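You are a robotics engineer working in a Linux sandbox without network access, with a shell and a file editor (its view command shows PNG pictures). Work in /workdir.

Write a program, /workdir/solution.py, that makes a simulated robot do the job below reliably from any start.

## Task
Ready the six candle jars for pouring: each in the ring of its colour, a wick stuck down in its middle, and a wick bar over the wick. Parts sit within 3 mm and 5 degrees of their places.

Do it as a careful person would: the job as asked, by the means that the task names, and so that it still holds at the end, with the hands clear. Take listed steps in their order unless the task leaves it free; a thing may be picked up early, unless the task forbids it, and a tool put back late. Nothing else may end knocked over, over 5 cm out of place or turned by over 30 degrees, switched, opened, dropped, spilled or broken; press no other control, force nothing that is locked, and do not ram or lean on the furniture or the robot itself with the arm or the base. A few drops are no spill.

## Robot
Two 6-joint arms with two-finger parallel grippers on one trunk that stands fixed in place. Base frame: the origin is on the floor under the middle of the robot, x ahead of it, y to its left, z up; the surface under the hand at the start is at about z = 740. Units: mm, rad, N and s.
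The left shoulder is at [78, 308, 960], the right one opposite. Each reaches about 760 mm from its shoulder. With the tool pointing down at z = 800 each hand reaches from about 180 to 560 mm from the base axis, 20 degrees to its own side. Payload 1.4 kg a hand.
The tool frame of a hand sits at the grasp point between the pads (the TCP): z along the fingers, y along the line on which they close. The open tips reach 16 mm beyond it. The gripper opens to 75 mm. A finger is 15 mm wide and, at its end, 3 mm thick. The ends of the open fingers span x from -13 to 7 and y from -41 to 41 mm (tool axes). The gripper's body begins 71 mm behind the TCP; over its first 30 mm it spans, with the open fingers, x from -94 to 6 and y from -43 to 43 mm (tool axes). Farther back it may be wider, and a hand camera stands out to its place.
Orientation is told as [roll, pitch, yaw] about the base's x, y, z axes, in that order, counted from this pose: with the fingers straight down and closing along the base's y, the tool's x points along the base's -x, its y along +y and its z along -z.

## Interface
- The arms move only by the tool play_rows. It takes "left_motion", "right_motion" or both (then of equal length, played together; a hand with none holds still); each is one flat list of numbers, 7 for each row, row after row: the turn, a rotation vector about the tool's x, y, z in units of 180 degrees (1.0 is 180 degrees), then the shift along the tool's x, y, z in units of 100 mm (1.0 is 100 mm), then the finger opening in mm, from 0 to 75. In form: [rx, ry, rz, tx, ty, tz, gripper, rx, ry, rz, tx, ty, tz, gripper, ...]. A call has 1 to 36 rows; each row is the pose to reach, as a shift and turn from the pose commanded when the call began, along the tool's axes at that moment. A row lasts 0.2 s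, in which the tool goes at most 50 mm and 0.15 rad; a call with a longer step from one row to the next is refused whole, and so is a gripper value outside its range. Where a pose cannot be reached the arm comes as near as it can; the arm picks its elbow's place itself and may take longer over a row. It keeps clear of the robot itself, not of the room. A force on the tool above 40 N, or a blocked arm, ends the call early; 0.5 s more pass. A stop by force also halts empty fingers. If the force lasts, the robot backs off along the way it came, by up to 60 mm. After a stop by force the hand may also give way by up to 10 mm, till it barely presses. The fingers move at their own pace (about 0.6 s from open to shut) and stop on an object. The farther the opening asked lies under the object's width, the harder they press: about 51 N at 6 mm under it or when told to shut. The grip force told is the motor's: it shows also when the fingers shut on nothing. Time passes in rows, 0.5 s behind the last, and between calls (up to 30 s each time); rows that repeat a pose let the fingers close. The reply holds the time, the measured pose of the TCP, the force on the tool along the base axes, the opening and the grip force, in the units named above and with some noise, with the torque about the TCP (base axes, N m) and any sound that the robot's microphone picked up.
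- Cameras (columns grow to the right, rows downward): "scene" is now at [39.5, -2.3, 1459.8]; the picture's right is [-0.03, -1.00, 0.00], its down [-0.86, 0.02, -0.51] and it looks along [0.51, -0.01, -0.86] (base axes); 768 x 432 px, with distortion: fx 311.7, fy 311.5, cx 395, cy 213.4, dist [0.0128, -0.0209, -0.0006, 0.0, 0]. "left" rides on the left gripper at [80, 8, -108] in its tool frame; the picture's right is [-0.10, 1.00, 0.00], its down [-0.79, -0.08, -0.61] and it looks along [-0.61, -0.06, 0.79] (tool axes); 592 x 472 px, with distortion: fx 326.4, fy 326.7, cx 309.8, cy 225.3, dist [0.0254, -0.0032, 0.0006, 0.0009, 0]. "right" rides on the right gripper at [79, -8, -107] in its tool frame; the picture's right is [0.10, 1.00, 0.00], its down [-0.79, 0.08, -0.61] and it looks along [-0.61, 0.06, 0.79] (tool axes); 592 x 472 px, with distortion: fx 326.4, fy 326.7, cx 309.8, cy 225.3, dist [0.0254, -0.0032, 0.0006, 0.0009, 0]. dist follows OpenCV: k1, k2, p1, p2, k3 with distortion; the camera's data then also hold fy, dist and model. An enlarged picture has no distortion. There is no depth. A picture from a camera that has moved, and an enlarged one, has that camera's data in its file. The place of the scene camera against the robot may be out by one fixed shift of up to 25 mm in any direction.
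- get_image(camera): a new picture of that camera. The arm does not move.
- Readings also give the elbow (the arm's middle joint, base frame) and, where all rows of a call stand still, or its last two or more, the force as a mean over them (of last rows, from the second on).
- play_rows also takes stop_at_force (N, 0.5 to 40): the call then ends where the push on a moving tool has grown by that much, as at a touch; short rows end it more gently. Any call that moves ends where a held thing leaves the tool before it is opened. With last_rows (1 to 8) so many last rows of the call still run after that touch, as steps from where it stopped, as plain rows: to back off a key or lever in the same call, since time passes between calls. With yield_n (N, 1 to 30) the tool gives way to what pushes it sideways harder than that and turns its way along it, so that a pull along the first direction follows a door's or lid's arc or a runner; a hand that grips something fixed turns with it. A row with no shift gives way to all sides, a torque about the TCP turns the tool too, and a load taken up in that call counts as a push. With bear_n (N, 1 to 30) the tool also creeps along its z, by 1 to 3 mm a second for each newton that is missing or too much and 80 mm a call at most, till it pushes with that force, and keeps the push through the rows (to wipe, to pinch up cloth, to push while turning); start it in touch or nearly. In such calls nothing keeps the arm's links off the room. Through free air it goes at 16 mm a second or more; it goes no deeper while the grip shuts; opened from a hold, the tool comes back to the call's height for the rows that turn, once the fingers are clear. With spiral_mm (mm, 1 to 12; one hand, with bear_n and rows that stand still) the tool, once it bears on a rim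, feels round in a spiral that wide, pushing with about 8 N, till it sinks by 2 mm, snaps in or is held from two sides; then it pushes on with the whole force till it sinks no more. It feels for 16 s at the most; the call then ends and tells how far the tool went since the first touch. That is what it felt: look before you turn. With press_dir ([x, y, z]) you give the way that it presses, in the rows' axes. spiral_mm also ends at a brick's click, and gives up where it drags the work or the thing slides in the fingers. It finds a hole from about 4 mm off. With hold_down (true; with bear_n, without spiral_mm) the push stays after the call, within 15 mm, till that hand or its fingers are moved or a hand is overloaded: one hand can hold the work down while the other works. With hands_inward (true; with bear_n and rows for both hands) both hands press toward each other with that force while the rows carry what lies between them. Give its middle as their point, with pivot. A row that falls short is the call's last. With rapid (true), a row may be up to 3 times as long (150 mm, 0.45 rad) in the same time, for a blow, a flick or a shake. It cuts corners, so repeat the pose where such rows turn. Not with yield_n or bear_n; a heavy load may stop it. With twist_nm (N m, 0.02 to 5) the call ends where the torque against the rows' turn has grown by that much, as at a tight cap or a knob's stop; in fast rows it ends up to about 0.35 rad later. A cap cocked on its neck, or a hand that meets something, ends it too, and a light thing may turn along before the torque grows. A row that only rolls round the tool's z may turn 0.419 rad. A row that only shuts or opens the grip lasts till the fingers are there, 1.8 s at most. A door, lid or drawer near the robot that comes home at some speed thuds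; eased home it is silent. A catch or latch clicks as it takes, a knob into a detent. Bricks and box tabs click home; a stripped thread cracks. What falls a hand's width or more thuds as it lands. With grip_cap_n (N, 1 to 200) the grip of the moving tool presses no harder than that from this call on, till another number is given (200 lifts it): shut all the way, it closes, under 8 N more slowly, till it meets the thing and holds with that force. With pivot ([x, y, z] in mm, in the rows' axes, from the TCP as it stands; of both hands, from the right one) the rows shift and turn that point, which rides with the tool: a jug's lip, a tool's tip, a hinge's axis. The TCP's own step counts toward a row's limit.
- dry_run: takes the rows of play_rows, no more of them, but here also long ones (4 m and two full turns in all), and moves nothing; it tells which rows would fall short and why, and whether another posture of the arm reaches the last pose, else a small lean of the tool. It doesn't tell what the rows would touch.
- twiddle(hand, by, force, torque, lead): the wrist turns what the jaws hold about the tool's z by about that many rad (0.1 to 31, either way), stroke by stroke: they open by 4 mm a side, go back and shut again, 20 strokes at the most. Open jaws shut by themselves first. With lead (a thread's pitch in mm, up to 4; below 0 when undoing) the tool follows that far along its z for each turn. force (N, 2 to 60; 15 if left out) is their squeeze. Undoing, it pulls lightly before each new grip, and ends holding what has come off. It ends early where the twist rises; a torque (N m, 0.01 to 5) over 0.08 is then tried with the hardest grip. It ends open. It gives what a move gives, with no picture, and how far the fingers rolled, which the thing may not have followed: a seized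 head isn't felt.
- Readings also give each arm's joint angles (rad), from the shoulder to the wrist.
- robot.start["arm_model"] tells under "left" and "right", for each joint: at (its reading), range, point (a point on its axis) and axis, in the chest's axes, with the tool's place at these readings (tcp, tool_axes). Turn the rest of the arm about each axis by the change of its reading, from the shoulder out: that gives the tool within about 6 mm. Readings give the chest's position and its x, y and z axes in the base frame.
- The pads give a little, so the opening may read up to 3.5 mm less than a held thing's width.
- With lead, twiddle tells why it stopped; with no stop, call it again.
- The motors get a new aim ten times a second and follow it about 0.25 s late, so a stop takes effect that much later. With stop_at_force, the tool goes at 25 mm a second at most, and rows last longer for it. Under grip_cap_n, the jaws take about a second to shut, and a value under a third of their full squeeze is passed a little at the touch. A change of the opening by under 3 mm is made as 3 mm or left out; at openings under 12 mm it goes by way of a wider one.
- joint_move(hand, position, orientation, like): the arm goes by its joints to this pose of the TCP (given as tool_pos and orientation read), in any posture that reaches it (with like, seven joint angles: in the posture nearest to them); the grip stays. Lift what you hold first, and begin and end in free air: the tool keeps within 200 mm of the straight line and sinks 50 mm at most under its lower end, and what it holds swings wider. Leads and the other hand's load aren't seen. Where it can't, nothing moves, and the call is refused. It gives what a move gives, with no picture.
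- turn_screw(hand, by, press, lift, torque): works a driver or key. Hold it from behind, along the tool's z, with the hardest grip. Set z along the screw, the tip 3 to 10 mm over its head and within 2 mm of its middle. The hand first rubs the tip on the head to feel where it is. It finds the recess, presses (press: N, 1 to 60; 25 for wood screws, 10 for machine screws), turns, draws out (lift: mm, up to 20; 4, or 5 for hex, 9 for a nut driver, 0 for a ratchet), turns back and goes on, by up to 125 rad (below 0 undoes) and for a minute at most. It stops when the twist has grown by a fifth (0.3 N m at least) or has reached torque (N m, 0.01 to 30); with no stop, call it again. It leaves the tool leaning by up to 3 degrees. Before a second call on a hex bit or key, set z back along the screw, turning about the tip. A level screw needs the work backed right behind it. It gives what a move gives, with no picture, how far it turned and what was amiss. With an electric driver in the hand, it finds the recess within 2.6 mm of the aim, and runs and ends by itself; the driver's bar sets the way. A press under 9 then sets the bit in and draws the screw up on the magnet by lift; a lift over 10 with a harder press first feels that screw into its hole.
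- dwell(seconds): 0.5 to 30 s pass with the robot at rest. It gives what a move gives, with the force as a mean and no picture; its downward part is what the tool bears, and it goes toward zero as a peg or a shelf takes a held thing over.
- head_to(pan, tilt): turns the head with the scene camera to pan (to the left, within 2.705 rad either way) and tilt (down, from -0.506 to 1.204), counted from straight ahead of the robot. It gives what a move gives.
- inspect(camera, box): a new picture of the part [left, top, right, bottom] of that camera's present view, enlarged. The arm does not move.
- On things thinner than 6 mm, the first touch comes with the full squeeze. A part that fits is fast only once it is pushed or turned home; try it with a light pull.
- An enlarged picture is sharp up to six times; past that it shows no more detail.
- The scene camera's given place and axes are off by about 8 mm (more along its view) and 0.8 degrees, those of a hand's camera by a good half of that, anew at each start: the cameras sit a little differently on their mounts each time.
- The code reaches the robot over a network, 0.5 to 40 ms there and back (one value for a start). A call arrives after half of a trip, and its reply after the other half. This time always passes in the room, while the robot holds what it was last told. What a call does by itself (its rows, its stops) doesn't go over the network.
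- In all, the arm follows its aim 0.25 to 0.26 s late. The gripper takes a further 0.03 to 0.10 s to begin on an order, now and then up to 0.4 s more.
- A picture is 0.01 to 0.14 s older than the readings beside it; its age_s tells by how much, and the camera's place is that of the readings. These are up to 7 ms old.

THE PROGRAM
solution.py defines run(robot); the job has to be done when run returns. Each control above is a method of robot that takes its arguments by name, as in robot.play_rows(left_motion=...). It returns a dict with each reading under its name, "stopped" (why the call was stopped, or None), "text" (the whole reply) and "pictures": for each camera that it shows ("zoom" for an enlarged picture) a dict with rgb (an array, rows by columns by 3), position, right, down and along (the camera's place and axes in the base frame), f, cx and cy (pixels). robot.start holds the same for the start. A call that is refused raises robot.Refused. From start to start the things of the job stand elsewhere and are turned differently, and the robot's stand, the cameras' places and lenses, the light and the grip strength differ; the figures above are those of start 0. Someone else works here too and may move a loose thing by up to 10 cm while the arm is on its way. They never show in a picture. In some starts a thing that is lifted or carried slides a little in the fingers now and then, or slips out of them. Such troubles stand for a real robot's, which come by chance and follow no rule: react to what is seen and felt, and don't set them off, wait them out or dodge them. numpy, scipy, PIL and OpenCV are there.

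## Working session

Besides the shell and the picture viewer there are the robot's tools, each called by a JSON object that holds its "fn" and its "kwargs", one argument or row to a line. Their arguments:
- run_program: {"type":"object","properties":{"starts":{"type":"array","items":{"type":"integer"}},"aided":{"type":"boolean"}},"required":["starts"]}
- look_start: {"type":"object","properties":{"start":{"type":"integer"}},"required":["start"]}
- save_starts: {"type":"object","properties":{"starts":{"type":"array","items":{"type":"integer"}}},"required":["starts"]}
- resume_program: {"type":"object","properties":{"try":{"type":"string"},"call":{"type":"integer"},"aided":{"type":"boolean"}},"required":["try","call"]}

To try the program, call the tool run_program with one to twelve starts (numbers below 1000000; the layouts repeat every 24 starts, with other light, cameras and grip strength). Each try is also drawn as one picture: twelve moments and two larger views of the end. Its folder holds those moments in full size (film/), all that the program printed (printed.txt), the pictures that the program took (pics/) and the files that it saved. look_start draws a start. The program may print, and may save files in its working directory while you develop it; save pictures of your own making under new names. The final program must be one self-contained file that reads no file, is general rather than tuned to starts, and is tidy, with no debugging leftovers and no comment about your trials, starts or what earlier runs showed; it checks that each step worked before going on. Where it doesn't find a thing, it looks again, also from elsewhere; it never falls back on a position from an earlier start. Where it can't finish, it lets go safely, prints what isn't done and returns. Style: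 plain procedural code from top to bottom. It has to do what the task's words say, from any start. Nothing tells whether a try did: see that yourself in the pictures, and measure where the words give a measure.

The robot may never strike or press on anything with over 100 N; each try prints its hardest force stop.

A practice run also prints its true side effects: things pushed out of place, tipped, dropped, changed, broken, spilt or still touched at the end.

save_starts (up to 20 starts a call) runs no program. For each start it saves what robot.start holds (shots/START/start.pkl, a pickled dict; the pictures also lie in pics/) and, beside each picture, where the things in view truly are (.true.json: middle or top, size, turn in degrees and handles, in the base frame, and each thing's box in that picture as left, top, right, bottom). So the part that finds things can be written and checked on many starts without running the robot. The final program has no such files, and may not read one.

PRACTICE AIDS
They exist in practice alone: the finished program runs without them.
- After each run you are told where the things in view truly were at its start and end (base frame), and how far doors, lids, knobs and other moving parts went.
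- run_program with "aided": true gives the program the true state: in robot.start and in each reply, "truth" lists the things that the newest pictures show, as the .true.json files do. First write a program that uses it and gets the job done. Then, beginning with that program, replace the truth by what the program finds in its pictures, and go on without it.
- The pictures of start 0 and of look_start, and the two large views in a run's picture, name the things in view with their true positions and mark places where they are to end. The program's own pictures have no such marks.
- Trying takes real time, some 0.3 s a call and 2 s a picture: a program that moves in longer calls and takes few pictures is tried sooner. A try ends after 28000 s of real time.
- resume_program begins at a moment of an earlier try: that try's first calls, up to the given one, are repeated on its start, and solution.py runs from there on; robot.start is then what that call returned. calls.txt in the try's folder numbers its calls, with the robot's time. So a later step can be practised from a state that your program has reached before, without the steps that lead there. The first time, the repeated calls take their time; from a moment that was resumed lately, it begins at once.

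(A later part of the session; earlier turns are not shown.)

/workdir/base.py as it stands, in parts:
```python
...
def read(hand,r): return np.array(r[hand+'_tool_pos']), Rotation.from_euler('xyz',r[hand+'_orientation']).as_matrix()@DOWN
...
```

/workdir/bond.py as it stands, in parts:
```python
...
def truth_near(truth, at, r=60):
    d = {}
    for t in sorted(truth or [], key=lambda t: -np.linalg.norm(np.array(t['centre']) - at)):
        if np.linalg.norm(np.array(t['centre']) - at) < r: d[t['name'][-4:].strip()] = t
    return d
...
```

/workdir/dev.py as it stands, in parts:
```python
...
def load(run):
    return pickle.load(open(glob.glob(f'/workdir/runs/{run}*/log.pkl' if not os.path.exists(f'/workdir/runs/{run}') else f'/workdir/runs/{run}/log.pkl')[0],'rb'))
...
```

```bash
cd /workdir; cat > t97.py <<'E'
from dev import *
np.set_printoptions(precision=1,suppress=True,linewidth=250,sign=' ',floatmode='fixed')
# mean true offset of wick from jar over all pictures between the last press and the test (rounded to 1 mm each)
for run in sys.argv[1:]:
  rows=[]
  for f in sorted(glob.glob('runs/%s_start*/log.pkl'%run)):
    L=pickle.load(open(f,'rb')); side={}
    for e in L:
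        if e[0]=='note' and e[1]=='SIDE': side[e[3][0]]=e[3]
        if e[0]=='note' and e[1]=='RESULT' and e[3][1] is not None and np.isfinite(e[3][3][0]):
            v=e[3]; pts=[v[3][:2]]+([v[2][:2]] if v[2] is not None else [])+([v[5][:2]] if v[1] else [])
            m=np.mean(pts,0)
            rows.append((np.linalg.norm(m),'S' if v[1] else 'F',f[14:16],v[0],m,side.get(v[0],[0,0,0])[2]))
  print(run)
  for r in sorted(rows,key=lambda r:-r[0]): 
    if r[0]>1.2 or r[1]=='F': print('%.1f'%r[0],*r[1:])
  print(sum(r[0]<=1.2 and r[1]=='S' for r in rows),'more S')
E
python3 t97.py 053 052
```

```text
053
3.5 F 56 0 [-0.5 -3.5] [ 0.3 -1.6]
3.4 S 57 0 [-0.7 -3.3] [ 0.3 -1.4]
2.2 S 53 0 [ 1.0 -2.0] [ 0.8 -0.7]
2.1 S 54 1 [-0.7  2.0] [-0.9  1.4]
2.1 F 52 1 [ 0.5  2.0] [-0.3  1.1]
2.0 S 56 3 [ 2.0  0.0] [ 1.6 -0.2]
2.0 F 58 1 [-2.0  0.0] [-1.6 -0.2]
1.9 S 58 3 [ 1.7 -1.0] [ 1.2 -1.0]
1.8 F 56 5 [-1.5  1.0] [-1.4  0.8]
1.8 S 48 3 [-0.7 -1.7] [-0.4 -1.3]
1.8 S 52 5 [-1.7  0.7] [-1.0  0.6]
1.7 S 55 0 [-0.3 -1.7] [-0.8 -1.6]
1.7 S 58 5 [ 0.3  1.7] [ 0.1  1.3]
1.7 S 48 1 [ 1.3 -1.0] [ 1.0 -1.2]
1.7 S 49 2 [-1.7  0.0] [-1.9 -0.5]
1.7 S 54 5 [ 0.0  1.7] [ 0.3  1.4]
1.7 S 57 2 [ 1.0  1.3] [ 0.8  0.8]
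1.7 S 59 5 [-1.3 -1.0] [-1.5 -0.4]
1.6 F 56 1 [ 0.5  1.5] [ 0.3  1.4]
1.5 S 50 0 [ 1.3 -0.7] [ 1.1 -0.5]
1.5 S 52 4 [ 1.3  0.7] [ 1.0  0.9]
1.5 S 55 1 [-0.7 -1.3] [-1.1 -0.7]
1.5 S 59 1 [ 0.7  1.3] [ 0.2  1.1]
1.4 S 52 0 [ 1.0  1.0] [ 0.4 -0.1]
1.4 S 48 4 [ 1.3 -0.3] [ 0.7 -0.3]
1.4 S 59 3 [-1.3  0.3] [-1.4  0.4]
1.3 S 49 3 [ 1.3  0.0] [ 0.9  0.9]
1.2 S 48 2 [ 0.7 -1.0] [ 0.4 -1.2]
1.2 S 50 3 [ 1.0 -0.7] [ 1.1 -0.1]
1.2 S 53 3 [ 0.7 -1.0] [ 0.4 -0.7]
1.2 S 54 0 [ 1.0 -0.7] [ 1.2  0.1]
1.2 S 57 1 [ 1.0 -0.7] [ 0.9 -0.6]
1.1 F 56 2 [-0.5 -1.0] [-0.4 -1.3]
0.7 F 55 2 [ 0.5  0.5] [-3.1 -0.9]
0.5 F 51 1 [-0.5  0.0] [ 0.8 -2.2]
24 more S
052
3.6 F 4/ 0 [ 3.5 -1.0] 0
3.6 F 4/ 0 [ 3.0 -2.0] 0
3.6 F 4/ 0 [ 3.0 -2.0] 0
3.3 S 8/ 4 [-2.3  2.3] [-2.1  2.6]
3.0 S 5/ 1 [ 0.0  3.0] [ 0.1  2.3]
2.4 S 11 3 [ 2.3  0.3] [ 2.6  0.9]
2.2 S 10 4 [ 2.0  1.0] [ 1.8  1.2]
2.1 F 3/ 0 [-2.0 -0.5] [-1.7 -0.4]
2.1 F 3/ 0 [ 0.5 -2.0] [ 0.0 -1.9]
2.1 F 4/ 0 [ 2.0 -0.5] 0
1.9 S 10 4 [ 1.3 -1.3] [ 0.9 -1.1]
1.9 S 6/ 3 [ 1.3  1.3] [ 1.3  1.6]
1.8 F 7/ 2 [ 1.5  1.0] [ 1.2  0.2]
1.7 S 3/ 0 [-1.7  0.3] [-1.1  0.5]
1.7 S 1/ 0 [-1.3  1.0] [-1.1  0.6]
1.7 S 6/ 3 [ 1.3 -1.0] [ 1.2 -0.8]
1.5 F 3/ 0 [ 0.0 -1.5] [-0.5 -1.7]
1.5 S 7/ 2 [-1.3  0.7] [-1.2  0.6]
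1.4 S 8/ 4 [ 1.0 -1.0] [ 1.0 -1.1]
1.3 S 11 3 [ 0.0 -1.3] [ 0.4 -1.5]
1.3 S 11 3 [ 1.3  0.0] [ 1.6 -0.2]
1.2 S 11 3 [ 1.0 -0.7] [ 0.8 -0.8]
1.2 S 5/ 1 [-1.0  0.7] [-1.1  0.5]
1.2 S 7/ 2 [-1.0  0.7] [-0.6  0.6]
1.1 F 4/ 0 [ 1.0 -0.5] [-0.3 -1.3]
1.1 F 5/ 1 [ 0.5  1.0] [ 0.7  0.7]
1.1 F 8/ 4 [-1.0 -0.5] [-0.9 -0.1]
1.0 F 19 0 [-1.0  0.0] [-0.8  0.3]
1.0 F 6/ 3 [ 0.0 -1.0] [-0.3 -0.9]
0.5 F 1/ 0 [ 0.0  0.5] [-0.3  0.7]
20 more S
```

```bash
cd /workdir; cat > t98.py <<'E'
from dev import *
exec(open('bond.py').read())
np.set_printoptions(precision=1,suppress=True,linewidth=250,sign=' ',floatmode='fixed')
for run in sys.argv[1:]:
  for f in sorted(glob.glob('runs/%s_start*/log.pkl'%run)):
    L=pickle.load(open(f,'rb')); looks=[]; out=[]
    for e in L:
        if e[0]=='look': looks.append(e)
        if e[0]=='note' and e[1]=='grip': g=e[3]
        if e[0]=='note' and e[1]=='RESULT' and e[3][1] is not None:
            r=[]
            for k in (-3,-2,-1):
                lk=looks[k]; d=truth_near(lk[7],lk[5][:3,3],75)
                if 'jar' in d: r.append(np.array(d['jar']['centre'])-lk[5][:3,3])
            ok='S' if e[3][1] else 'F' if np.isfinite(e[3][3][0]) else '?'
            out.append('%s%d z%.0f dz%.0f w%.1f'%(ok,e[3][0],r[0][2],r[-1][2]-r[0][2],g[2]) if r else ok)
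    print(f[5:16],' | '.join(out))
E
python3 t98.py 053 052; ls runs/053_start56/pics | head -3;  ls runs/053_start56/pics | wc -l; cat runs/053_start56/printed.txt
```

```text
053_start48 S3 z-12 dz1 w54.2 | S5 z-13 dz1 w54.2 | S4 z-14 dz0 w54.6 | ?0 z-13 dz0 w54.2 | S2 z-10 dz0 w54.2 | S1 z-14 dz-1 w54.2
053_start49 S3 z-11 dz-0 w53.4 | ?5 z-13 dz1 w53.4 | S4 z-13 dz0 w54.2 | S2 z-15 dz-0 w54.6 | S1 z-13 dz1 w54.2
053_start50 S3 z-11 dz-0 w53.4 | ?5 z-12 dz-0 w53.9 | S4 z-14 dz0 w54.2 | S0 z-14 dz-0 w53.6 | S2 z-11 dz0 w54.2 | S1 z-11 dz-1 w53.6
053_start51 ?3 z-12 dz-0 w53.6 | S5 z-11 dz0 w54.2 | S4 z-12 dz0 w54.2 | S0 z-13 dz0 w54.6 | S2 z-12 dz0 w54.2 | F1 z-12 dz-0 w53.9
053_start52 S3 z-11 dz0 w54.3 | S5 z-11 dz-0 w53.2 | S4 z-13 dz-1 w54.0 | S0 z-11 dz-0 w54.0 | ?2 z-12 dz0 w53.6 | F1 z-11 dz-0 w54.3
053_start53 S3 z-12 dz0 w54.5 | S5 z-12 dz1 w54.5 | ?4 z-11 dz-0 w53.8 | S0 z-12 dz0 w54.5 | S2 z-12 dz0 w54.5 | S1 z-14 dz-0 w54.5
053_start54 ?3 z-10 dz1 w53.5 | S5 z-14 dz0 w54.4 | S4 z-11 dz0 w54.6 | S0 z-15 dz0 w54.4 | S2 z-16 dz1 w54.0 | S1 z-13 dz0 w54.4
053_start55 ?3 z-13 dz1 w53.4 | S5 z-12 dz1 w54.4 | S4 z-13 dz1 w54.7 | S0 z-10 dz-0 w53.7 | F2 z-15 dz1 w53.4 | S1 z-11 dz0 w53.7
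053_start56 S3 z-11 dz-1 w54.5 | F5 z-15 dz0 w53.4 | ?4 z-10 dz0 w54.3 | F0 z-10 dz0 w54.2 | F2 z-13 dz0 w54.4 | F1 z-14 dz-0 w54.5
053_start57 S3 z-11 dz-0 w53.9 | ?5 z-12 dz-0 w53.5 | S4 z-12 dz1 w54.5 | S0 z-34 dz0 w53.4 | S2 z-15 dz0 w53.8 | S1 z-12 dz-0 w54.8
053_start58 S3 z-12 dz0 w53.8 | S5 z-12 dz1 w53.5 | ?4 z-14 dz-0 w53.5 | S0 z-12 dz-0 w53.3 | S2 z-13 dz0 w54.2 | F1 z-14 dz0 w54.2
053_start59 S3 z-13 dz1 w53.9 | S5 z-13 dz2 w54.2 | S4 z-12 dz0 w54.2 | ?0 z-11 dz-0 w53.9 | S2 z-12 dz2 w53.6 | S1 z-12 dz1 w53.6
052_start0/ ?2 z-13 dz-0 w53.5
052_start1/ S0 z-15 dz1 w53.9 | S0 z-15 dz1 w53.5 | S0 z-12 dz1 w53.5 | S0 z-12 dz0 w53.5 | F0 z-14 dz-0 w53.5
052_start10 S4 z-11 dz-1 w54.1 | S4 z-15 dz0 w54.7 | S4 z-14 dz0 w54.7 | S4 z-12 dz0 w54.1 | S4 z-13 dz-0 w54.4
052_start11 S3 z-10 dz-0 w54.3 | S3 z-12 dz0 w54.3 | S3 z-12 dz-1 w53.6 | S3 z-12 dz0 w54.0 | S3 z-12 dz1 w53.6
052_start19 S0 z-13 dz0 w53.4 | S0 z-13 dz1 w53.4 | S0 z-11 dz1 w53.4 | S0 z-10 dz1 w53.4 | F0 z-12 dz-0 w53.8
052_start2/ 
052_start3/ S0 z-11 dz-0 w54.4 | S0 z-11 dz-1 w54.3 | F0 z-14 dz1 w54.4 | F0 z-13 dz0 w54.4 | F0 z-11 dz-0 w54.4
052_start4/ F0 z-14 dz-1 w53.5 | F0 z-11 dz1 w53.3 | F0 z-12 dz0 w53.3 | F0 z-14 dz0 w53.5 | F0 z-14 dz1 w54.0
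052_start5/ S1 z-12 dz-1 w54.3 | S1 z-15 dz0 w54.2 | S1 z-14 dz-0 w54.2 | S1 z-12 dz0 w54.5 | F1 z-12 dz-1 w54.1
052_start6/ S3 z-13 dz0 w54.0 | S3 z-11 dz0 w54.3 | S3 z-13 dz0 w54.0 | S3 z-12 dz1 w54.3 | F3 z-11 dz0 w53.6
052_start7/ S2 z-12 dz-0 w54.4 | S2 z-12 dz-0 w54.6 | S2 z-13 dz1 w54.6 | S2 z-11 dz-0 w54.4 | F2 z-15 dz2 w54.4
052_start8/ S4 z-14 dz-1 w53.3 | S4 z-11 dz0 w54.4 | S4 z-10 dz-0 w54.4 | S4 z-13 dz-0 w54.4 | F4 z-9 dz1 w53.6
000_left.json
000_left.png
000_right.json
618
job time 1495
bonds  3S 5FAIL 4FAIL 0FAIL 2FAIL 1FAIL
```

```bash
cd /workdir; for r in 039 040 042 043 044 046 047 050; do for d in runs/${r}_*; do echo "== $d"; tail -12 $d/printed.txt | cut -c1-220; done; done; for d in runs/048_* runs/049_*; do echo $d $(tail -1 $d/printed.txt | cut -c1-150); done
```

```text
== runs/039_start8
[array([-0.4,  1.2, 10. ]), array([-7.8, -8. ,  0.1])]
ring 4 [(' jar', [475.0, 90.0, 782.0], 0), ('wick', [476.0, 90.0, 802.0], 0)] -> after tilt [(' jar', [421.0, 121.0, 892.0], 2), ('wick', [413.0, 110.0, 912.0], 2)] support in the middle 0.48
ring 3 [('wick', [475.0, 181.0, 802.0], 0), (' jar', [475.0, 182.0, 782.0], 0)] -> after tilt [('wick', [412.0, 185.0, 915.0], 1), (' jar', [415.0, 199.0, 895.0], 1)] support in the middle 0.27
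ring 1 [(' jar', [567.0, 90.0, 782.0], 0), ('wick', [568.0, 89.0, 802.0], 0)] -> after tilt [(' jar', [512.0, 111.0, 894.0], 1), ('wick', [514.0, 124.0, 914.0], 1)] support in the middle 0.41
ring 2 [('wick', [566.0, -1.0, 802.0], 0), (' jar', [566.0, -2.0, 782.0], 0)] -> after tilt [('wick', [510.0, -19.0, 914.0], 1), (' jar', [518.0, -31.0, 895.0], 1)] support in the middle 0.06
== runs/040_start8
TROUBLE a move was refused: row 1 steps farther than a row can; nothing moved [ 0.77  1.03 -0.44 -0.94 -0.   -0.04] [ 0.77  0.95 -0.49 -1.05  0.01 -0.04] []
TROUBLE a move was refused: row 1 steps farther than a row can; nothing moved [-0.39  1.09 -0.38 -0.83  0.01  0.03] [-0.39  0.95 -0.46 -0.95  0.01  0.03] []
TROUBLE stopped in row 2 (left hand): the force on the tool passed its limit at 40 N (the readings are from after the stop); the commanded pose is now the measured one [-0.39  0.9  -0.65 -0.73  0.02  0.03] [-0.39  0.98 -
ring 4 F12 e0.00 f [ 3.  3. 12.] [ 3.  3. 12.] dz [-2.5 -1.9 -4.3] [-2.5 -1.9 -4.3] [-2.5 -1.9 -4.3] [(' jar', [474.0, 89.0, 782.0], 0), ('wick', [475.0, 90.0, 802.0], 0)] -> after tilt [(' jar', [423.0, 115.0, 899.0], 1
3 the fingers do not get down to the jar
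ring 1 F22 e0.00 f [-3.  2. 22.] [-3.  2. 22.] dz [-5.5  2.9 -3.2] [-5.5  2.9 -3.2] [-5.5  2.9 -3.2] [(' jar', [566.0, 89.0, 782.0], 0), ('wick', [566.0, 88.0, 802.0], 0)] -> after tilt [(' jar', [516.0, 111.0, 896.0], 1
ring 2 F14 e0.50 f [-2. -2. 12.] [-6. -4.  5.] dz [-3.4 -1.6 -5.6] [-1.2 -0.7 -2.8] [-19.9 -12.7 -20.2] [('wick', [566.0, -1.0, 802.0], 0), (' jar', [565.0, -2.0, 782.0], 0)] -> after tilt [('wick', [514.0, -32.0, 911.0]
== runs/042_start8
[(' jar', [475.0, 90.0, 782.0], 0), ('wick', [475.0, 92.0, 802.0], 0)]
4 [-2.5  0.6 -0.5] [(' jar', [475.0, 90.0, 782.0], 0), ('wick', [475.0, 92.0, 802.0], 0)]
6 [-1.7  5.7  3.9] [(' jar', [475.0, 90.0, 782.0], 0), ('wick', [475.0, 92.0, 802.0], 0)]
8 [-5.6  5.2 -2.5] [(' jar', [475.0, 90.0, 782.0], 0), ('wick', [473.0, 93.0, 802.0], 3)]
10 [-7.5  6.6 -0.4] [(' jar', [475.0, 90.0, 782.0], 0), ('wick', [471.0, 95.0, 803.0], 6)]
13 [-9.2  9.9  0.3] [(' jar', [475.0, 91.0, 782.0], 0), ('wick', [470.0, 98.0, 803.0], 9)]
16 [-9.5 10.3  0.2] [(' jar', [475.0, 91.0, 782.0], 0), ('wick', [470.0, 98.0, 803.0], 10)]
[(' jar', [474.0, 91.0, 782.0], 0), ('wick', [475.0, 92.0, 802.0], 0)]
-8 [ 4.1 -5.  -0.1] [(' jar', [474.0, 91.0, 782.0], 0), ('wick', [477.0, 90.0, 803.0], 4)]
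-12 [ 7.4 -8.6 -2.4] [(' jar', [474.0, 91.0, 782.0], 0), ('wick', [480.0, 87.0, 803.0], 10)]
-16 [  9.1 -10.5   0.7] [(' jar', [475.0, 91.0, 782.0], 0), ('wick', [481.0, 85.0, 803.0], 12)]
[(' jar', [475.0, 91.0, 782.0], 0), ('wick', [475.0, 91.0, 802.0], 1)]
== runs/043_start8
4 [ 0  2 20] t0/0 z782
6 [ 0  2 20] t1/0 z782
8 [-2  3 20] t3/0 z782
9 [-3  4 21] t5/0 z782
nudged [(' jar', [475.0, 90.0, 782.0], 0), ('wick', [475.0, 92.0, 802.0], 0)] -> after tilt [(' jar', [426.0, 118.0, 890.0], 0), ('wick', [418.0, 107.0, 910.0], 0)] support in the middle 0.50
== runs/044_start8
0 [ 0  2 20] t0/0 z782 [-1.8 -1.6 -2. ]; 1 [ 0  2 20] t0/0 z782 [-1.8 -1.5 -2.1]; 2 [ 0  2 20] t0/0 z782 [-3.3 -0.9 -2.6]; 3 [ 0  2 20] t0/0 z782 [-3.3 -0.9 -2.6]; 4 [ 0  2 20] t0/0 z782 [-3.5 -0.9 -2.3]; 5 [ 0  2 20] t0
== runs/046_start8

Traceback (most recent call last):
  File "solution.py", line 1926, in run
    arm.grip=14.0; play(arm,[arm.q+arm.bias]*2)
                   ~~~~^^^^^^^^^^^^^^^^^^^^^^^^
  File "solution.py", line 605, in play
    raise Trouble("a move was refused: %s" % refusal)
<run_path>.Trouble: a move was refused: row 1 steps farther than a row can; nothing moved
== runs/047_start3
Setback: the wick is not seen at its ring.
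0 ff
== runs/050_start7
0 F8/10 [-1.  -0.2 -0.5] [ 6.  -0.4  4.7] up 6.3 [ 0. 12.  3.  5.  1.]
1 F8/10 [-4.6  0.  -1.8] [0.5 0.  1.4] up 4.2 [ 0. 13.  3.  3.  1.]
0 F5/5 [-0.8  0.2 -0.5] [ 0.5 -0.2  0.5] up 2.0 [ 0. 14.  3.  1.  0.]
1 F5/6 [-3.2  0.2 -1.9] [0.1 0.2 3.7] up 6.7 [ 0. 13.  3.  6.  0.]
0 F8/8 [-0.7  0.2 -0.1] [2.  0.3 4.4] up 5.2 [ 0. 13.  3.  4.  0.]
1 F8/9 [-7.5 -0.3 -4.5] [-0.2 -0.3  2.9] up 8.3 [ 0. 13.  3.  7.  1.]
0 F11/11 [-0.5 -0.1 -0.2] [ 0.  -0.2  1.9] up 3.1 [ 0. 14.  3.  2.  0.]
1 F11/10 [-2.4  0.3 -1.9] [0.  0.1 1.5] up 4.6 [ 0. 13.  3.  4.  0.]
0 F5/5 [-0.6  0.1 -0.1] [ 0.2 -0.3  2.2] up 3.3 [ 0. 14.  2.  2.  0.]
1 F5/7 [-4.  -0.4 -1.2] [ 0.  -0.2  3.8] up 6.3 [ 0. 14.  2.  5.  0.]
0 F8/10 [-0.4  0.   0.1] [ 1.5 -0.1  4.3] up 5.5 [ 0. 13.  2.  4.  0.]
1 F8/9 [-8.9  0.3 -4.2] [-0.3 -0.   3.2] up 9.0 [ 0. 13.  2.  7.  1.]
runs/048_start0 2
runs/048_start1 0 SfSS
runs/048_start10 4 SSfSSSSffS|f
runs/048_start12 4
runs/048_start19 0 fSfSSSffSS
runs/048_start2 4 fSSffSffff
runs/048_start3 0 S
runs/048_start4 0 SSfSfSfSS
runs/048_start5 1 SSSfffSffS|S
runs/048_start6 3 SSSSSSSSSS|f
runs/048_start7 2 fSf
runs/048_start8 4 SSSSSSSfSS
runs/049_start0 Not done: the bar of ring 4.
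runs/049_start1 Not done: the wick of ring 2 may not be stuck down.
runs/049_start13 Setback: the wick is not seen at its place.
runs/049_start14 Not done: the bar of ring 6.
runs/049_start16 Setback: the bar is not where it was.
runs/049_start17 Setback: the bar is not where it was.
runs/049_start18 Setback: the wick is not seen in its jar.
runs/049_start20 Not done: the bar of ring 6.
runs/049_start22
runs/049_start4 Setback: a move was refused: row 2 steps farther than a row can; nothing moved.
runs/049_start7 Not done: the wick of ring 2.
runs/049_start9 Setback: the wick is not seen at its place.
```

```bash
cd /workdir; sed -n '/^plain_run\|^def bond_of\|^def trial\|^def run(robot)/,$p' runs/049_start1/solution.py | tail -60 | cut -c1-220
```

```text
    if isinstance(x, (float, np.floating)): return '%.2f' % x
    return str(x)
VIEWS = []
def pack(picture):
    p = dict(picture); p['rgb'] = cv2.imencode('.jpg', np.asarray(p['rgb']), [cv2.IMWRITE_JPEG_QUALITY, 96, cv2.IMWRITE_JPEG_SAMPLING_FACTOR, cv2.IMWRITE_JPEG_SAMPLING_FACTOR_444])[1]
    return p
def log_view(view, entry):
    view.number = len(VIEWS); VIEWS.append(0); LOG.append(entry)
NOTES_FILE = 'notes.txt'
def note(what, view, *values):
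    number = getattr(view, 'number', None)
    LOG.append(('note', what, number, values))
    now = next((e[2] for e in reversed(LOG) if e[0] == 'play'), 0)
    print('%6.1f' % now, what, '#%d' % number if number is not None else '', *map(brief, values), file=open(NOTES_FILE, 'a'))
def save_log():
    pickle.dump(LOG, open('log.pkl', 'wb'))
SCENES = []
plain_run = run
def final_truth(robot, scene):
    found = {}
    for ring in RINGS[[0, 2, 3, 5]]:
        pixels = project(scene.overview, apply(scene.board, block((40, 40), 0, 85) + ring))
        box = [int(v) for v in (*pixels.min(0), *pixels.max(0))]
        for t in robot.inspect(camera="scene", box=box).get("truth") or []:
            found[t["name"], tuple(t["centre"])] = t
    return list(found.values())
def run(robot):
    cv2.setNumThreads(1)
    try:
        plain_run(robot)
    except Exception:
        import traceback; print(traceback.format_exc()[-700:])
    try:
        LOG.append(("start truth", robot.start.get("truth")))
        if robot.start.get("truth"):
            LOG.append(("end truth", final_truth(robot, SCENES[0])))
    finally:
        save_log()
plain_round = one_round
def one_round(scene):
    if scene.tries["drops"] >= 2:
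        return plain_round(scene)
    scene.tries["drops"] += 1
    rng = np.random.default_rng(int(abs(scene.board[1, 3]) * 100) + scene.tries["drops"])
    for arm in scene.arms: park(scene, arm)
    survey(scene)
    jars = [t for t in of_kind(scene, "jar") if not is_lying(t.pose) and 300 < t.pose[0, 3] < 690 and t.pose[1, 3] > scene.board[1, 3] + 200]
    jars.sort(key=lambda t: -plan_distances(obstacles(scene, t), t.pose[None, :3, 3]).min())
    if not jars: return True
    jar = jars[0]; stance = cheapest(ways_to_take(scene, jar).values()); arm = stance.arm
    take(scene, jar, stance); rise(arm, 30)
    for _ in range(50):
        a = rng.uniform(0, 2 * np.pi)
        T = nudged(tool_pose(arm), np.r_[0, 0, 0, 58 * DEG * np.array([np.cos(a), np.sin(a), 0])])
        if stance_cost(arm, T, 40, (75.0,), obstacles(scene, jar)) < 30: break
    else: T = tool_pose(arm)
    slide(arm, T); let_go(arm, 75, 45.0)
    note("DROPPED", None, jar.pose, a / DEG)
    scene.tries["setback", "jar"] += 1
    return True
```

```bash
cd /workdir; python3 - <<'E'
import pickle,numpy as np
np.set_printoptions(precision=1,suppress=True,linewidth=250,sign=' ',floatmode='fixed')
R=pickle.load(open('rows048.pkl','rb')); print(len(R)); print(R[0])
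E
grep -l rows048 t*.py; sed -n '/^def trial/,$p' runs/048_start1/solution.py | head -70 | cut -c1-250; grep -n "^def " runs/048_start1/solution.py | tail -12
```

```text
80
{'run': '1', 'ring': 0, 'var': (5.0, 1, 4), 'was': False, 'p': (0, 5.0, np.float64(0.2), np.float64(4.9), array([ 0.2,  0.2, -0.4]), np.float64(0.05875141155192573), np.float64(0.7916737659200423), array([ 0.7,  0.1,  3.1]), array([-2.4,  1.5, -1.1]), np.float64(25.000000000000004), np.float64(46.61399858303877), array([ 0.4, -0.1,  0.1,  0.1, -0.9, -0.0]), array([-0.2,  5.5, -1.8,  4.0, -2.1,  0.0]), array([-0.8,  2.0, -3.1, -1.1,  0.6,  1.3])), 'res': np.True_, 'ba': (array([ 0.0,  0.0,  0.0]), array([ 0.0, -1.0,  0.0]))}
1946:def run(robot):
1969:def brief(x):
1974:def pack(picture):
1977:def log_view(view, entry):
1980:def note(what, view, *values):
1985:def save_log():
1988:def peek(scene, near):
1995:def wiggle(scene,wick):
2003:def parkall(scene):
2005:def seat_one(scene,kind,ring):
2013:def tilt_test(scene,ring):
2030:def run(robot):
```

```bash
cd /workdir; sed -n '2030,2075p' runs/048_start1/solution.py | cut -c1-250; sed -n '/^def press_once/,/^def press_wick/p' runs/048_start1/solution.py | cut -c1-200; python3 - <<'E'
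import pickle,numpy as np
np.set_printoptions(precision=1,suppress=True,linewidth=250,sign=' ',floatmode='fixed')
R=pickle.load(open('rows048.pkl','rb'))
for r in sorted(R,key=lambda r:(r['var'][0],bool(r['res']))):
    p=r['p']; print('S' if r['res'] else 'F',r['run'],r['var'],'%.0f'%p[3],p[4][:2],'r%.1f'%p[5],p[8])
E
```

```text
def run(robot):
    global PRESS,PRESS_TRIES,LEADS,EASE
    cv2.setNumThreads(1); PRESS_TRIES=1
    scene = SimpleNamespace(robot=robot, arms=[make_arm(robot, hand) for hand in SIDE], things=[], cards=[], setbacks=[], misses=[], tries=Counter())
    set_up(scene); rng=np.random.default_rng(int(abs(robot.start["left_tool_pos"][0]) * 10)); ring=[0,1,2,3,5,0,2,4][rng.integers(8)]; out=''
    try:
        seat_one(scene,'jar',ring); control=rng.random()<0.5
        for k in list(rng.permutation(len(VARIANTS)))+[None]:
            scene.setbacks=[]; wick=seated(scene,'wick',ring)
            was=bool(wick and wick.good and wick.stuck)
            if k is None and not was: break
            scene.tries['wick',ring]=0
            seat_one(scene,'wick',ring); wick=seated(scene,'wick',ring)
            try:
                if was: wiggle(scene,wick)
                note('TRIAL',None,ring,k is not None and VARIANTS[k],was)
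                if k is not None:
                    PRESS,l,EASE=VARIANTS[k]; LEADS=l*np.array([0, 1, 1, 1, 0, 0])
                    press_wick(scene,wick)
            except Trouble as t: note('SETBACK',None,str(t))
            wick.stuck=tilt_test(scene,ring); out+=('|' if k is None else '')+('S' if wick.stuck else 'f'); save_log()
    except Exception as e:
        import traceback; print(traceback.format_exc()[-300:])
    print(ring,out); save_log()
def press_once(scene, wick, stance):
    """Pinches a standing wick's end and presses it down; tells whether it was pressed hard and straight enough.

    The glue lets go if the wick is tilted by half a degree, so the fingers open while they still bear on it.
    """
    arm = stance.arm
    slide(arm, shifted(stance.tool, 6 * EZ))
    goal = apply(see_wick(scene, look(arm), wick.ring).shown, PINCH_HEIGHT * EZ)
    miss = aim(arm, PINCH, goal, 0.45, 0.2 * DEG)
    sink(arm, PINCH, goal[2])
    play(arm, [arm.q + arm.bias] * 2)
    start = pinch_place(scene, arm, wick.ring)
    q0 = arm.q.copy()  # DEV
    set_grip(arm, 0)
    check_grip(arm, "wick")
    q1, f0, roll, off = arm.q.copy(), arm.force[2], tool_pose(arm)[2, 1] / DEG, apply(tool_pose(arm), PINCH) - goal  # DEV
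    bear_down(arm, PINCH - PINCH_HEIGHT * tool_pose(arm)[2, :3], PRESS)
    drift, felt = pinch_place(scene, arm, wick.ring) - start, arm.force[2]
    held, q2 = apply(tool_pose(arm), PINCH), arm.q.copy()  # DEV
    arm.grip = stance.opening
    play(arm, np.linspace(arm.command, arm.q + arm.bias, EASE + 1)[1:])
    note("PRESSED", None, wick.ring, PRESS, f0, felt, drift @ upright(seated(scene, "jar", wick.ring).pose)[:3, :3].T @ rz(heading(-stance.tool[:3, 0])), roll, miss, off, apply(tool_pose(arm), PINCH) 
    return felt > 0.6 * PRESS and np.linalg.norm(drift[:2]) < DRIFT_ALLOWED


def press_wick(scene, wick):Traceback (most recent call last):
  File "<stdin>", line 4, in <module>
  File "<stdin>", line 4, in <lambda>
TypeError: 'bool' object is not subscriptable
```

```bash
cd /workdir; python3 - <<'E'
import pickle,numpy as np
np.set_printoptions(precision=1,suppress=True,linewidth=250,sign=' ',floatmode='fixed')
R=[r for r in pickle.load(open('rows048.pkl','rb')) if r['var']]
for r in sorted(R,key=lambda r:(r['var'][0],bool(r['res']))):
    p=r['p']; print('S' if r['res'] else 'F',r['run'],r['var'],'%.0f'%p[3],p[4][:2],'r%.1f'%p[5],p[8],'w' if r['was'] else '')
E
```

```text
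F 1 (3.0, 1, 2) 4 [-1.3 -0.3] r-0.2 [-0.6  0.9  1.0] w
F 19 (3.0, 1, 2) 5 [ 0.8  0.2] r0.3 [ 0.3  0.2  1.2] 
F 2 (3.0, 1, 2) 4 [-0.8 -0.1] r0.0 [-1.9  0.6 -2.1] 
F 5 (3.0, 1, 2) 5 [ 0.5  0.3] r0.1 [-0.7  0.6 -1.8] 
S 10 (3.0, 1, 2) 4 [ 0.2 -0.2] r0.1 [-0.1 -0.0  0.9] 
S 4 (3.0, 1, 2) 6 [-0.0 -0.1] r-0.3 [-0.1  0.1  0.8] 
S 6 (3.0, 1, 2) 5 [-0.1 -0.2] r-0.0 [ 0.8 -0.4 -0.3] 
S 8 (3.0, 1, 2) 4 [-0.0 -0.1] r0.1 [-2.9  1.0 -4.1] w
F 10 (5.0, 0, 2) 3 [ 0.1 -0.1] r0.1 [-0.3 -0.1  0.0] w
F 10 (5.0, 0, 4) 4 [-0.9 -0.1] r0.1 [-2.7 -2.0 -4.3] w
F 19 (5.0, 1, 2) 7 [-0.5  0.2] r0.0 [-2.5  1.5 -5.1] 
F 19 (5.0, 1, 4) 5 [-0.3  0.4] r0.1 [ 0.6  0.1 -3.0] 
F 2 (5.0, 1, 2) 11 [ 0.5 -0.3] r-0.0 [-1.3  0.8 -5.1] 
F 2 (5.0, 0, 4) 1 [-0.9 -0.4] r-0.1 [-2.5  1.3 -3.5] w
F 2 (5.0, 1, 4) 6 [-0.0 -0.1] r-0.1 [-2.5  0.8 -1.0] w
F 2 (5.0, 0, 2) 4 [-0.7 -0.9] r0.0 [-0.9  0.1 -1.1] 
F 4 (5.0, 1, 4) 6 [-0.4 -1.1] r-0.0 [-3.1  1.6 -3.4] 
F 4 (5.0, 0, 4) 3 [-1.0  0.5] r0.1 [-3.4  2.1 -6.0] w
F 5 (5.0, 1, 4) 7 [-0.4  0.5] r-0.0 [-2.7  1.5 -4.9] w
F 5 (5.0, 1, 2) 5 [-0.3  0.5] r-0.0 [-1.9  1.0 -1.3] 
F 7 (5.0, 0, 4) 4 [-0.8 -0.1] r0.2 [-3.0 -0.3 -2.1] 
F 7 (5.0, 1, 4) 6 [ 0.0  0.0] r0.2 [-1.9 -0.0 -0.9] w
F 8 (5.0, 0, 4) 4 [ 0.2 -0.4] r0.1 [-1.3  0.5 -2.2] 
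S 1 (5.0, 1, 4) 5 [ 0.2  0.2] r0.1 [-2.4  1.5 -1.1] 
S 10 (5.0, 1, 2) 6 [ 0.4  0.3] r0.0 [-1.2 -0.6 -0.5] w
S 10 (5.0, 1, 4) 7 [ 0.2 -0.1] r-0.1 [-2.7 -1.3 -2.4] w
S 19 (5.0, 0, 4) 4 [-0.3 -0.1] r-0.0 [-3.7  2.2 -4.6] 
S 19 (5.0, 0, 2) 4 [-0.2 -0.0] r0.1 [-2.9  1.0 -1.6] w
S 4 (5.0, 1, 2) 7 [-0.6  0.2] r0.1 [-1.6  1.8 -0.2] w
S 4 (5.0, 0, 2) 5 [-0.0  0.3] r-0.1 [-3.8  1.9 -3.3] 
S 5 (5.0, 0, 2) 2 [ 0.2  0.2] r-0.1 [-1.7  1.0 -0.7] 
S 5 (5.0, 0, 4) 5 [ 0.2 -0.2] r0.1 [-4.1  2.1 -5.9] 
S 6 (5.0, 1, 2) 7 [ 0.2 -0.0] r-0.1 [-2.2  1.1 -4.6] 
S 6 (5.0, 0, 4) 4 [ 0.0 -0.2] r-0.2 [-2.5  1.1 -3.0] 
S 6 (5.0, 0, 2) 4 [ 0.1 -0.0] r-0.1 [-1.6  1.0 -2.4] w
S 6 (5.0, 1, 4) 7 [ 0.2 -0.1] r-0.1 [-2.0  1.2 -4.3] 
S 8 (5.0, 1, 2) 8 [ 0.5  0.0] r0.0 [ 0.0  0.1 -0.1] w
S 8 (5.0, 1, 4) 7 [-0.2 -0.1] r0.2 [-0.5  0.2 -1.7] w
S 8 (5.0, 0, 2) 5 [ 0.4  0.3] r0.0 [-0.6  0.3 -3.3] w
F 19 (6.5, 1, 2) 9 [-1.2 -0.2] r-0.1 [-0.8  0.6  0.5] 
F 5 (6.5, 1, 2) 7 [-0.2  0.3] r0.1 [-4.2  2.0 -9.4] 
S 10 (6.5, 1, 2) 9 [-0.2 -0.1] r0.0 [-1.5 -1.1 -0.2] w
S 2 (6.5, 1, 2) 10 [-0.4  0.1] r0.0 [-1.9  0.8 -3.2] 
S 4 (6.5, 1, 2) 8 [-0.4  0.4] r-0.1 [-0.7  0.6 -0.4] 
S 6 (6.5, 1, 2) 10 [-0.1 -0.2] r0.2 [-4.8  2.3 -5.7] w
S 8 (6.5, 1, 2) 10 [-0.0 -0.5] r-0.1 [-1.4  0.3 -2.3] w
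F 10 (8.0, 0, 4) 7 [-0.0  0.5] r0.0 [-1.9 -1.4 -1.1] 
F 2 (8.0, 1, 2) 7 [-0.3 -0.5] r-0.0 [-2.8  1.4 -3.9] 
F 2 (8.0, 0, 4) 4 [-0.5 -0.1] r0.1 [-3.5  2.2 -2.6] 
F 4 (8.0, 0, 2) 8 [ 0.1 -0.5] r-0.3 [-2.3  1.1 -5.3] w
F 5 (8.0, 1, 4) 8 [ 1.3  0.3] r-0.0 [-4.5  1.7 -9.6] w
S 1 (8.0, 0, 4) 6 [ 0.0  0.1] r-0.0 [-4.8  2.6 -8.1] 
S 1 (8.0, 1, 2) 10 [-0.5  0.6] r0.1 [-3.7  2.2 -2.5] w
S 10 (8.0, 1, 4) 10 [ 0.0 -0.1] r0.0 [-2.7 -1.7 -3.1] 
S 10 (8.0, 0, 2) 7 [ 0.7 -0.2] r0.0 [-2.5 -1.8 -0.8] w
S 10 (8.0, 1, 2) 10 [-0.5 -0.3] r-0.4 [ -6.3  -4.5 -10.1] 
S 19 (8.0, 1, 2) 8 [-0.3 -0.1] r0.0 [ 0.1  0.3 -1.2] 
S 19 (8.0, 0, 2) 7 [ 1.4 -0.2] r-0.1 [-1.8  0.7 -1.8] w
S 19 (8.0, 0, 4) 6 [-0.1  0.1] r0.1 [-1.5  1.2  0.7] 
S 19 (8.0, 1, 4) 9 [ 0.0  0.1] r0.2 [-4.7  2.4 -9.2] 
S 2 (8.0, 1, 4) 11 [-0.5 -0.1] r0.0 [-4.7  2.4 -8.2] 
S 2 (8.0, 0, 2) 7 [-0.4  0.1] r0.1 [-3.0  1.6 -4.2] w
S 3 (8.0, 0, 4) 8 [-0.3  0.0] r0.1 [-5.1  2.0 -8.2] 
S 4 (8.0, 0, 4) 6 [ 0.7 -0.3] r-0.3 [-3.7  2.2 -9.4] 
S 4 (8.0, 1, 2) 10 [ 0.1  0.0] r-0.0 [-2.9  1.4 -3.7] w
S 5 (8.0, 0, 2) 7 [ 0.6 -0.0] r-0.0 [-1.7  0.8 -0.3] w
S 5 (8.0, 0, 4) 8 [-0.2  0.6] r-0.1 [-2.1  1.1 -2.8] w
S 5 (8.0, 1, 2) 10 [ 0.5 -0.1] r-0.0 [-3.9  1.4 -4.1] 
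S 6 (8.0, 0, 4) 7 [ 0.1  0.1] r0.2 [-3.9  1.7 -5.2] w
S 6 (8.0, 0, 2) 8 [-0.3 -0.0] r0.1 [-0.8  0.3  0.4] w
S 6 (8.0, 1, 4) 10 [ 0.3 -0.5] r-0.1 [ -5.4   3.1 -13.8] w
S 6 (8.0, 1, 2) 10 [ 0.1  0.3] r0.1 [-2.6  1.8 -8.3] w
S 7 (8.0, 1, 2) 9 [-0.1  0.4] r-0.2 [-2.6 -0.8 -2.5] 
S 8 (8.0, 0, 2) 8 [ 0.1  0.1] r0.0 [-0.5  0.1 -2.0] 
S 8 (8.0, 0, 4) 7 [-0.1  0.2] r-0.0 [-3.4  1.2 -7.8] w
S 8 (8.0, 1, 4) 9 [ 0.3 -0.0] r0.1 [ -6.0   2.3 -10.6] w
S 8 (8.0, 1, 2) 9 [ 0.4 -0.1] r-0.0 [ -3.9   1.9 -11.1] 
```

```bash
cd /workdir; cat build.py; cat bond.py | head -5 | cut -c1-150; sed -n '/^def stance_cost/,/^def ways_round/p' src/f_plan.py
```

```text
import sys,glob,re
src=''.join(open(f).read() for f in sorted(glob.glob('/workdir/src/[a-z]_*.py')))
extra=sys.argv[1] if len(sys.argv)>1 else None
if extra=='final':
    src=''.join(l for l in src.splitlines(True) if not l.rstrip().endswith('# DEV')).rstrip()+'\n'
else:
    src+='\nLOG=[]\nimport pickle,time\nnp.set_printoptions(precision=2,suppress=True,linewidth=190)\n'+open('/workdir/devtools.py').read()+open('/workdir/'+(extra or 'devrun.py')).read()
open('/workdir/solution.py','w').write(src); compile(src,'solution.py','exec'); print(len(src.splitlines()),'lines')
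def parkall(scene):
    for arm in scene.arms: park(scene, arm)
def truth_near(truth, at, r=60):
    d = {}
    for t in sorted(truth or [], key=lambda t: -np.linalg.norm(np.array(t['centre']) - at)):
def stance_cost(arm, tool, lift, widths, columns):
    """The cost of coming straight down to this pose with the fingers at these widths; infinite if that won't do."""
    q, above = joints_for(arm, tool), joints_for(arm, shifted(tool, lift * EZ))
    if not (within_limits(q, 0.1) and within_limits(above, 0.1)):
        return np.inf
    body = apply(tool, hand_skin(arm.hand, widths[0])[1])
    body_gap = min(clearance(columns, body), body[:, 2].min() - TABLE)
    if body_gap < 5:
        return np.inf
    finger_gap = min(clearance(columns, apply(tool, hand_skin(arm.hand, width)[0]), 10.0) for width in widths)
    if finger_gap < 2.5:
        return np.inf
    return (strain(q) + strain(above)) / 2 + (20 - body_gap) ** 2 / 16 + (10 - finger_gap) ** 2 / 10


def ways_round(arm, kind, T, purpose):
```

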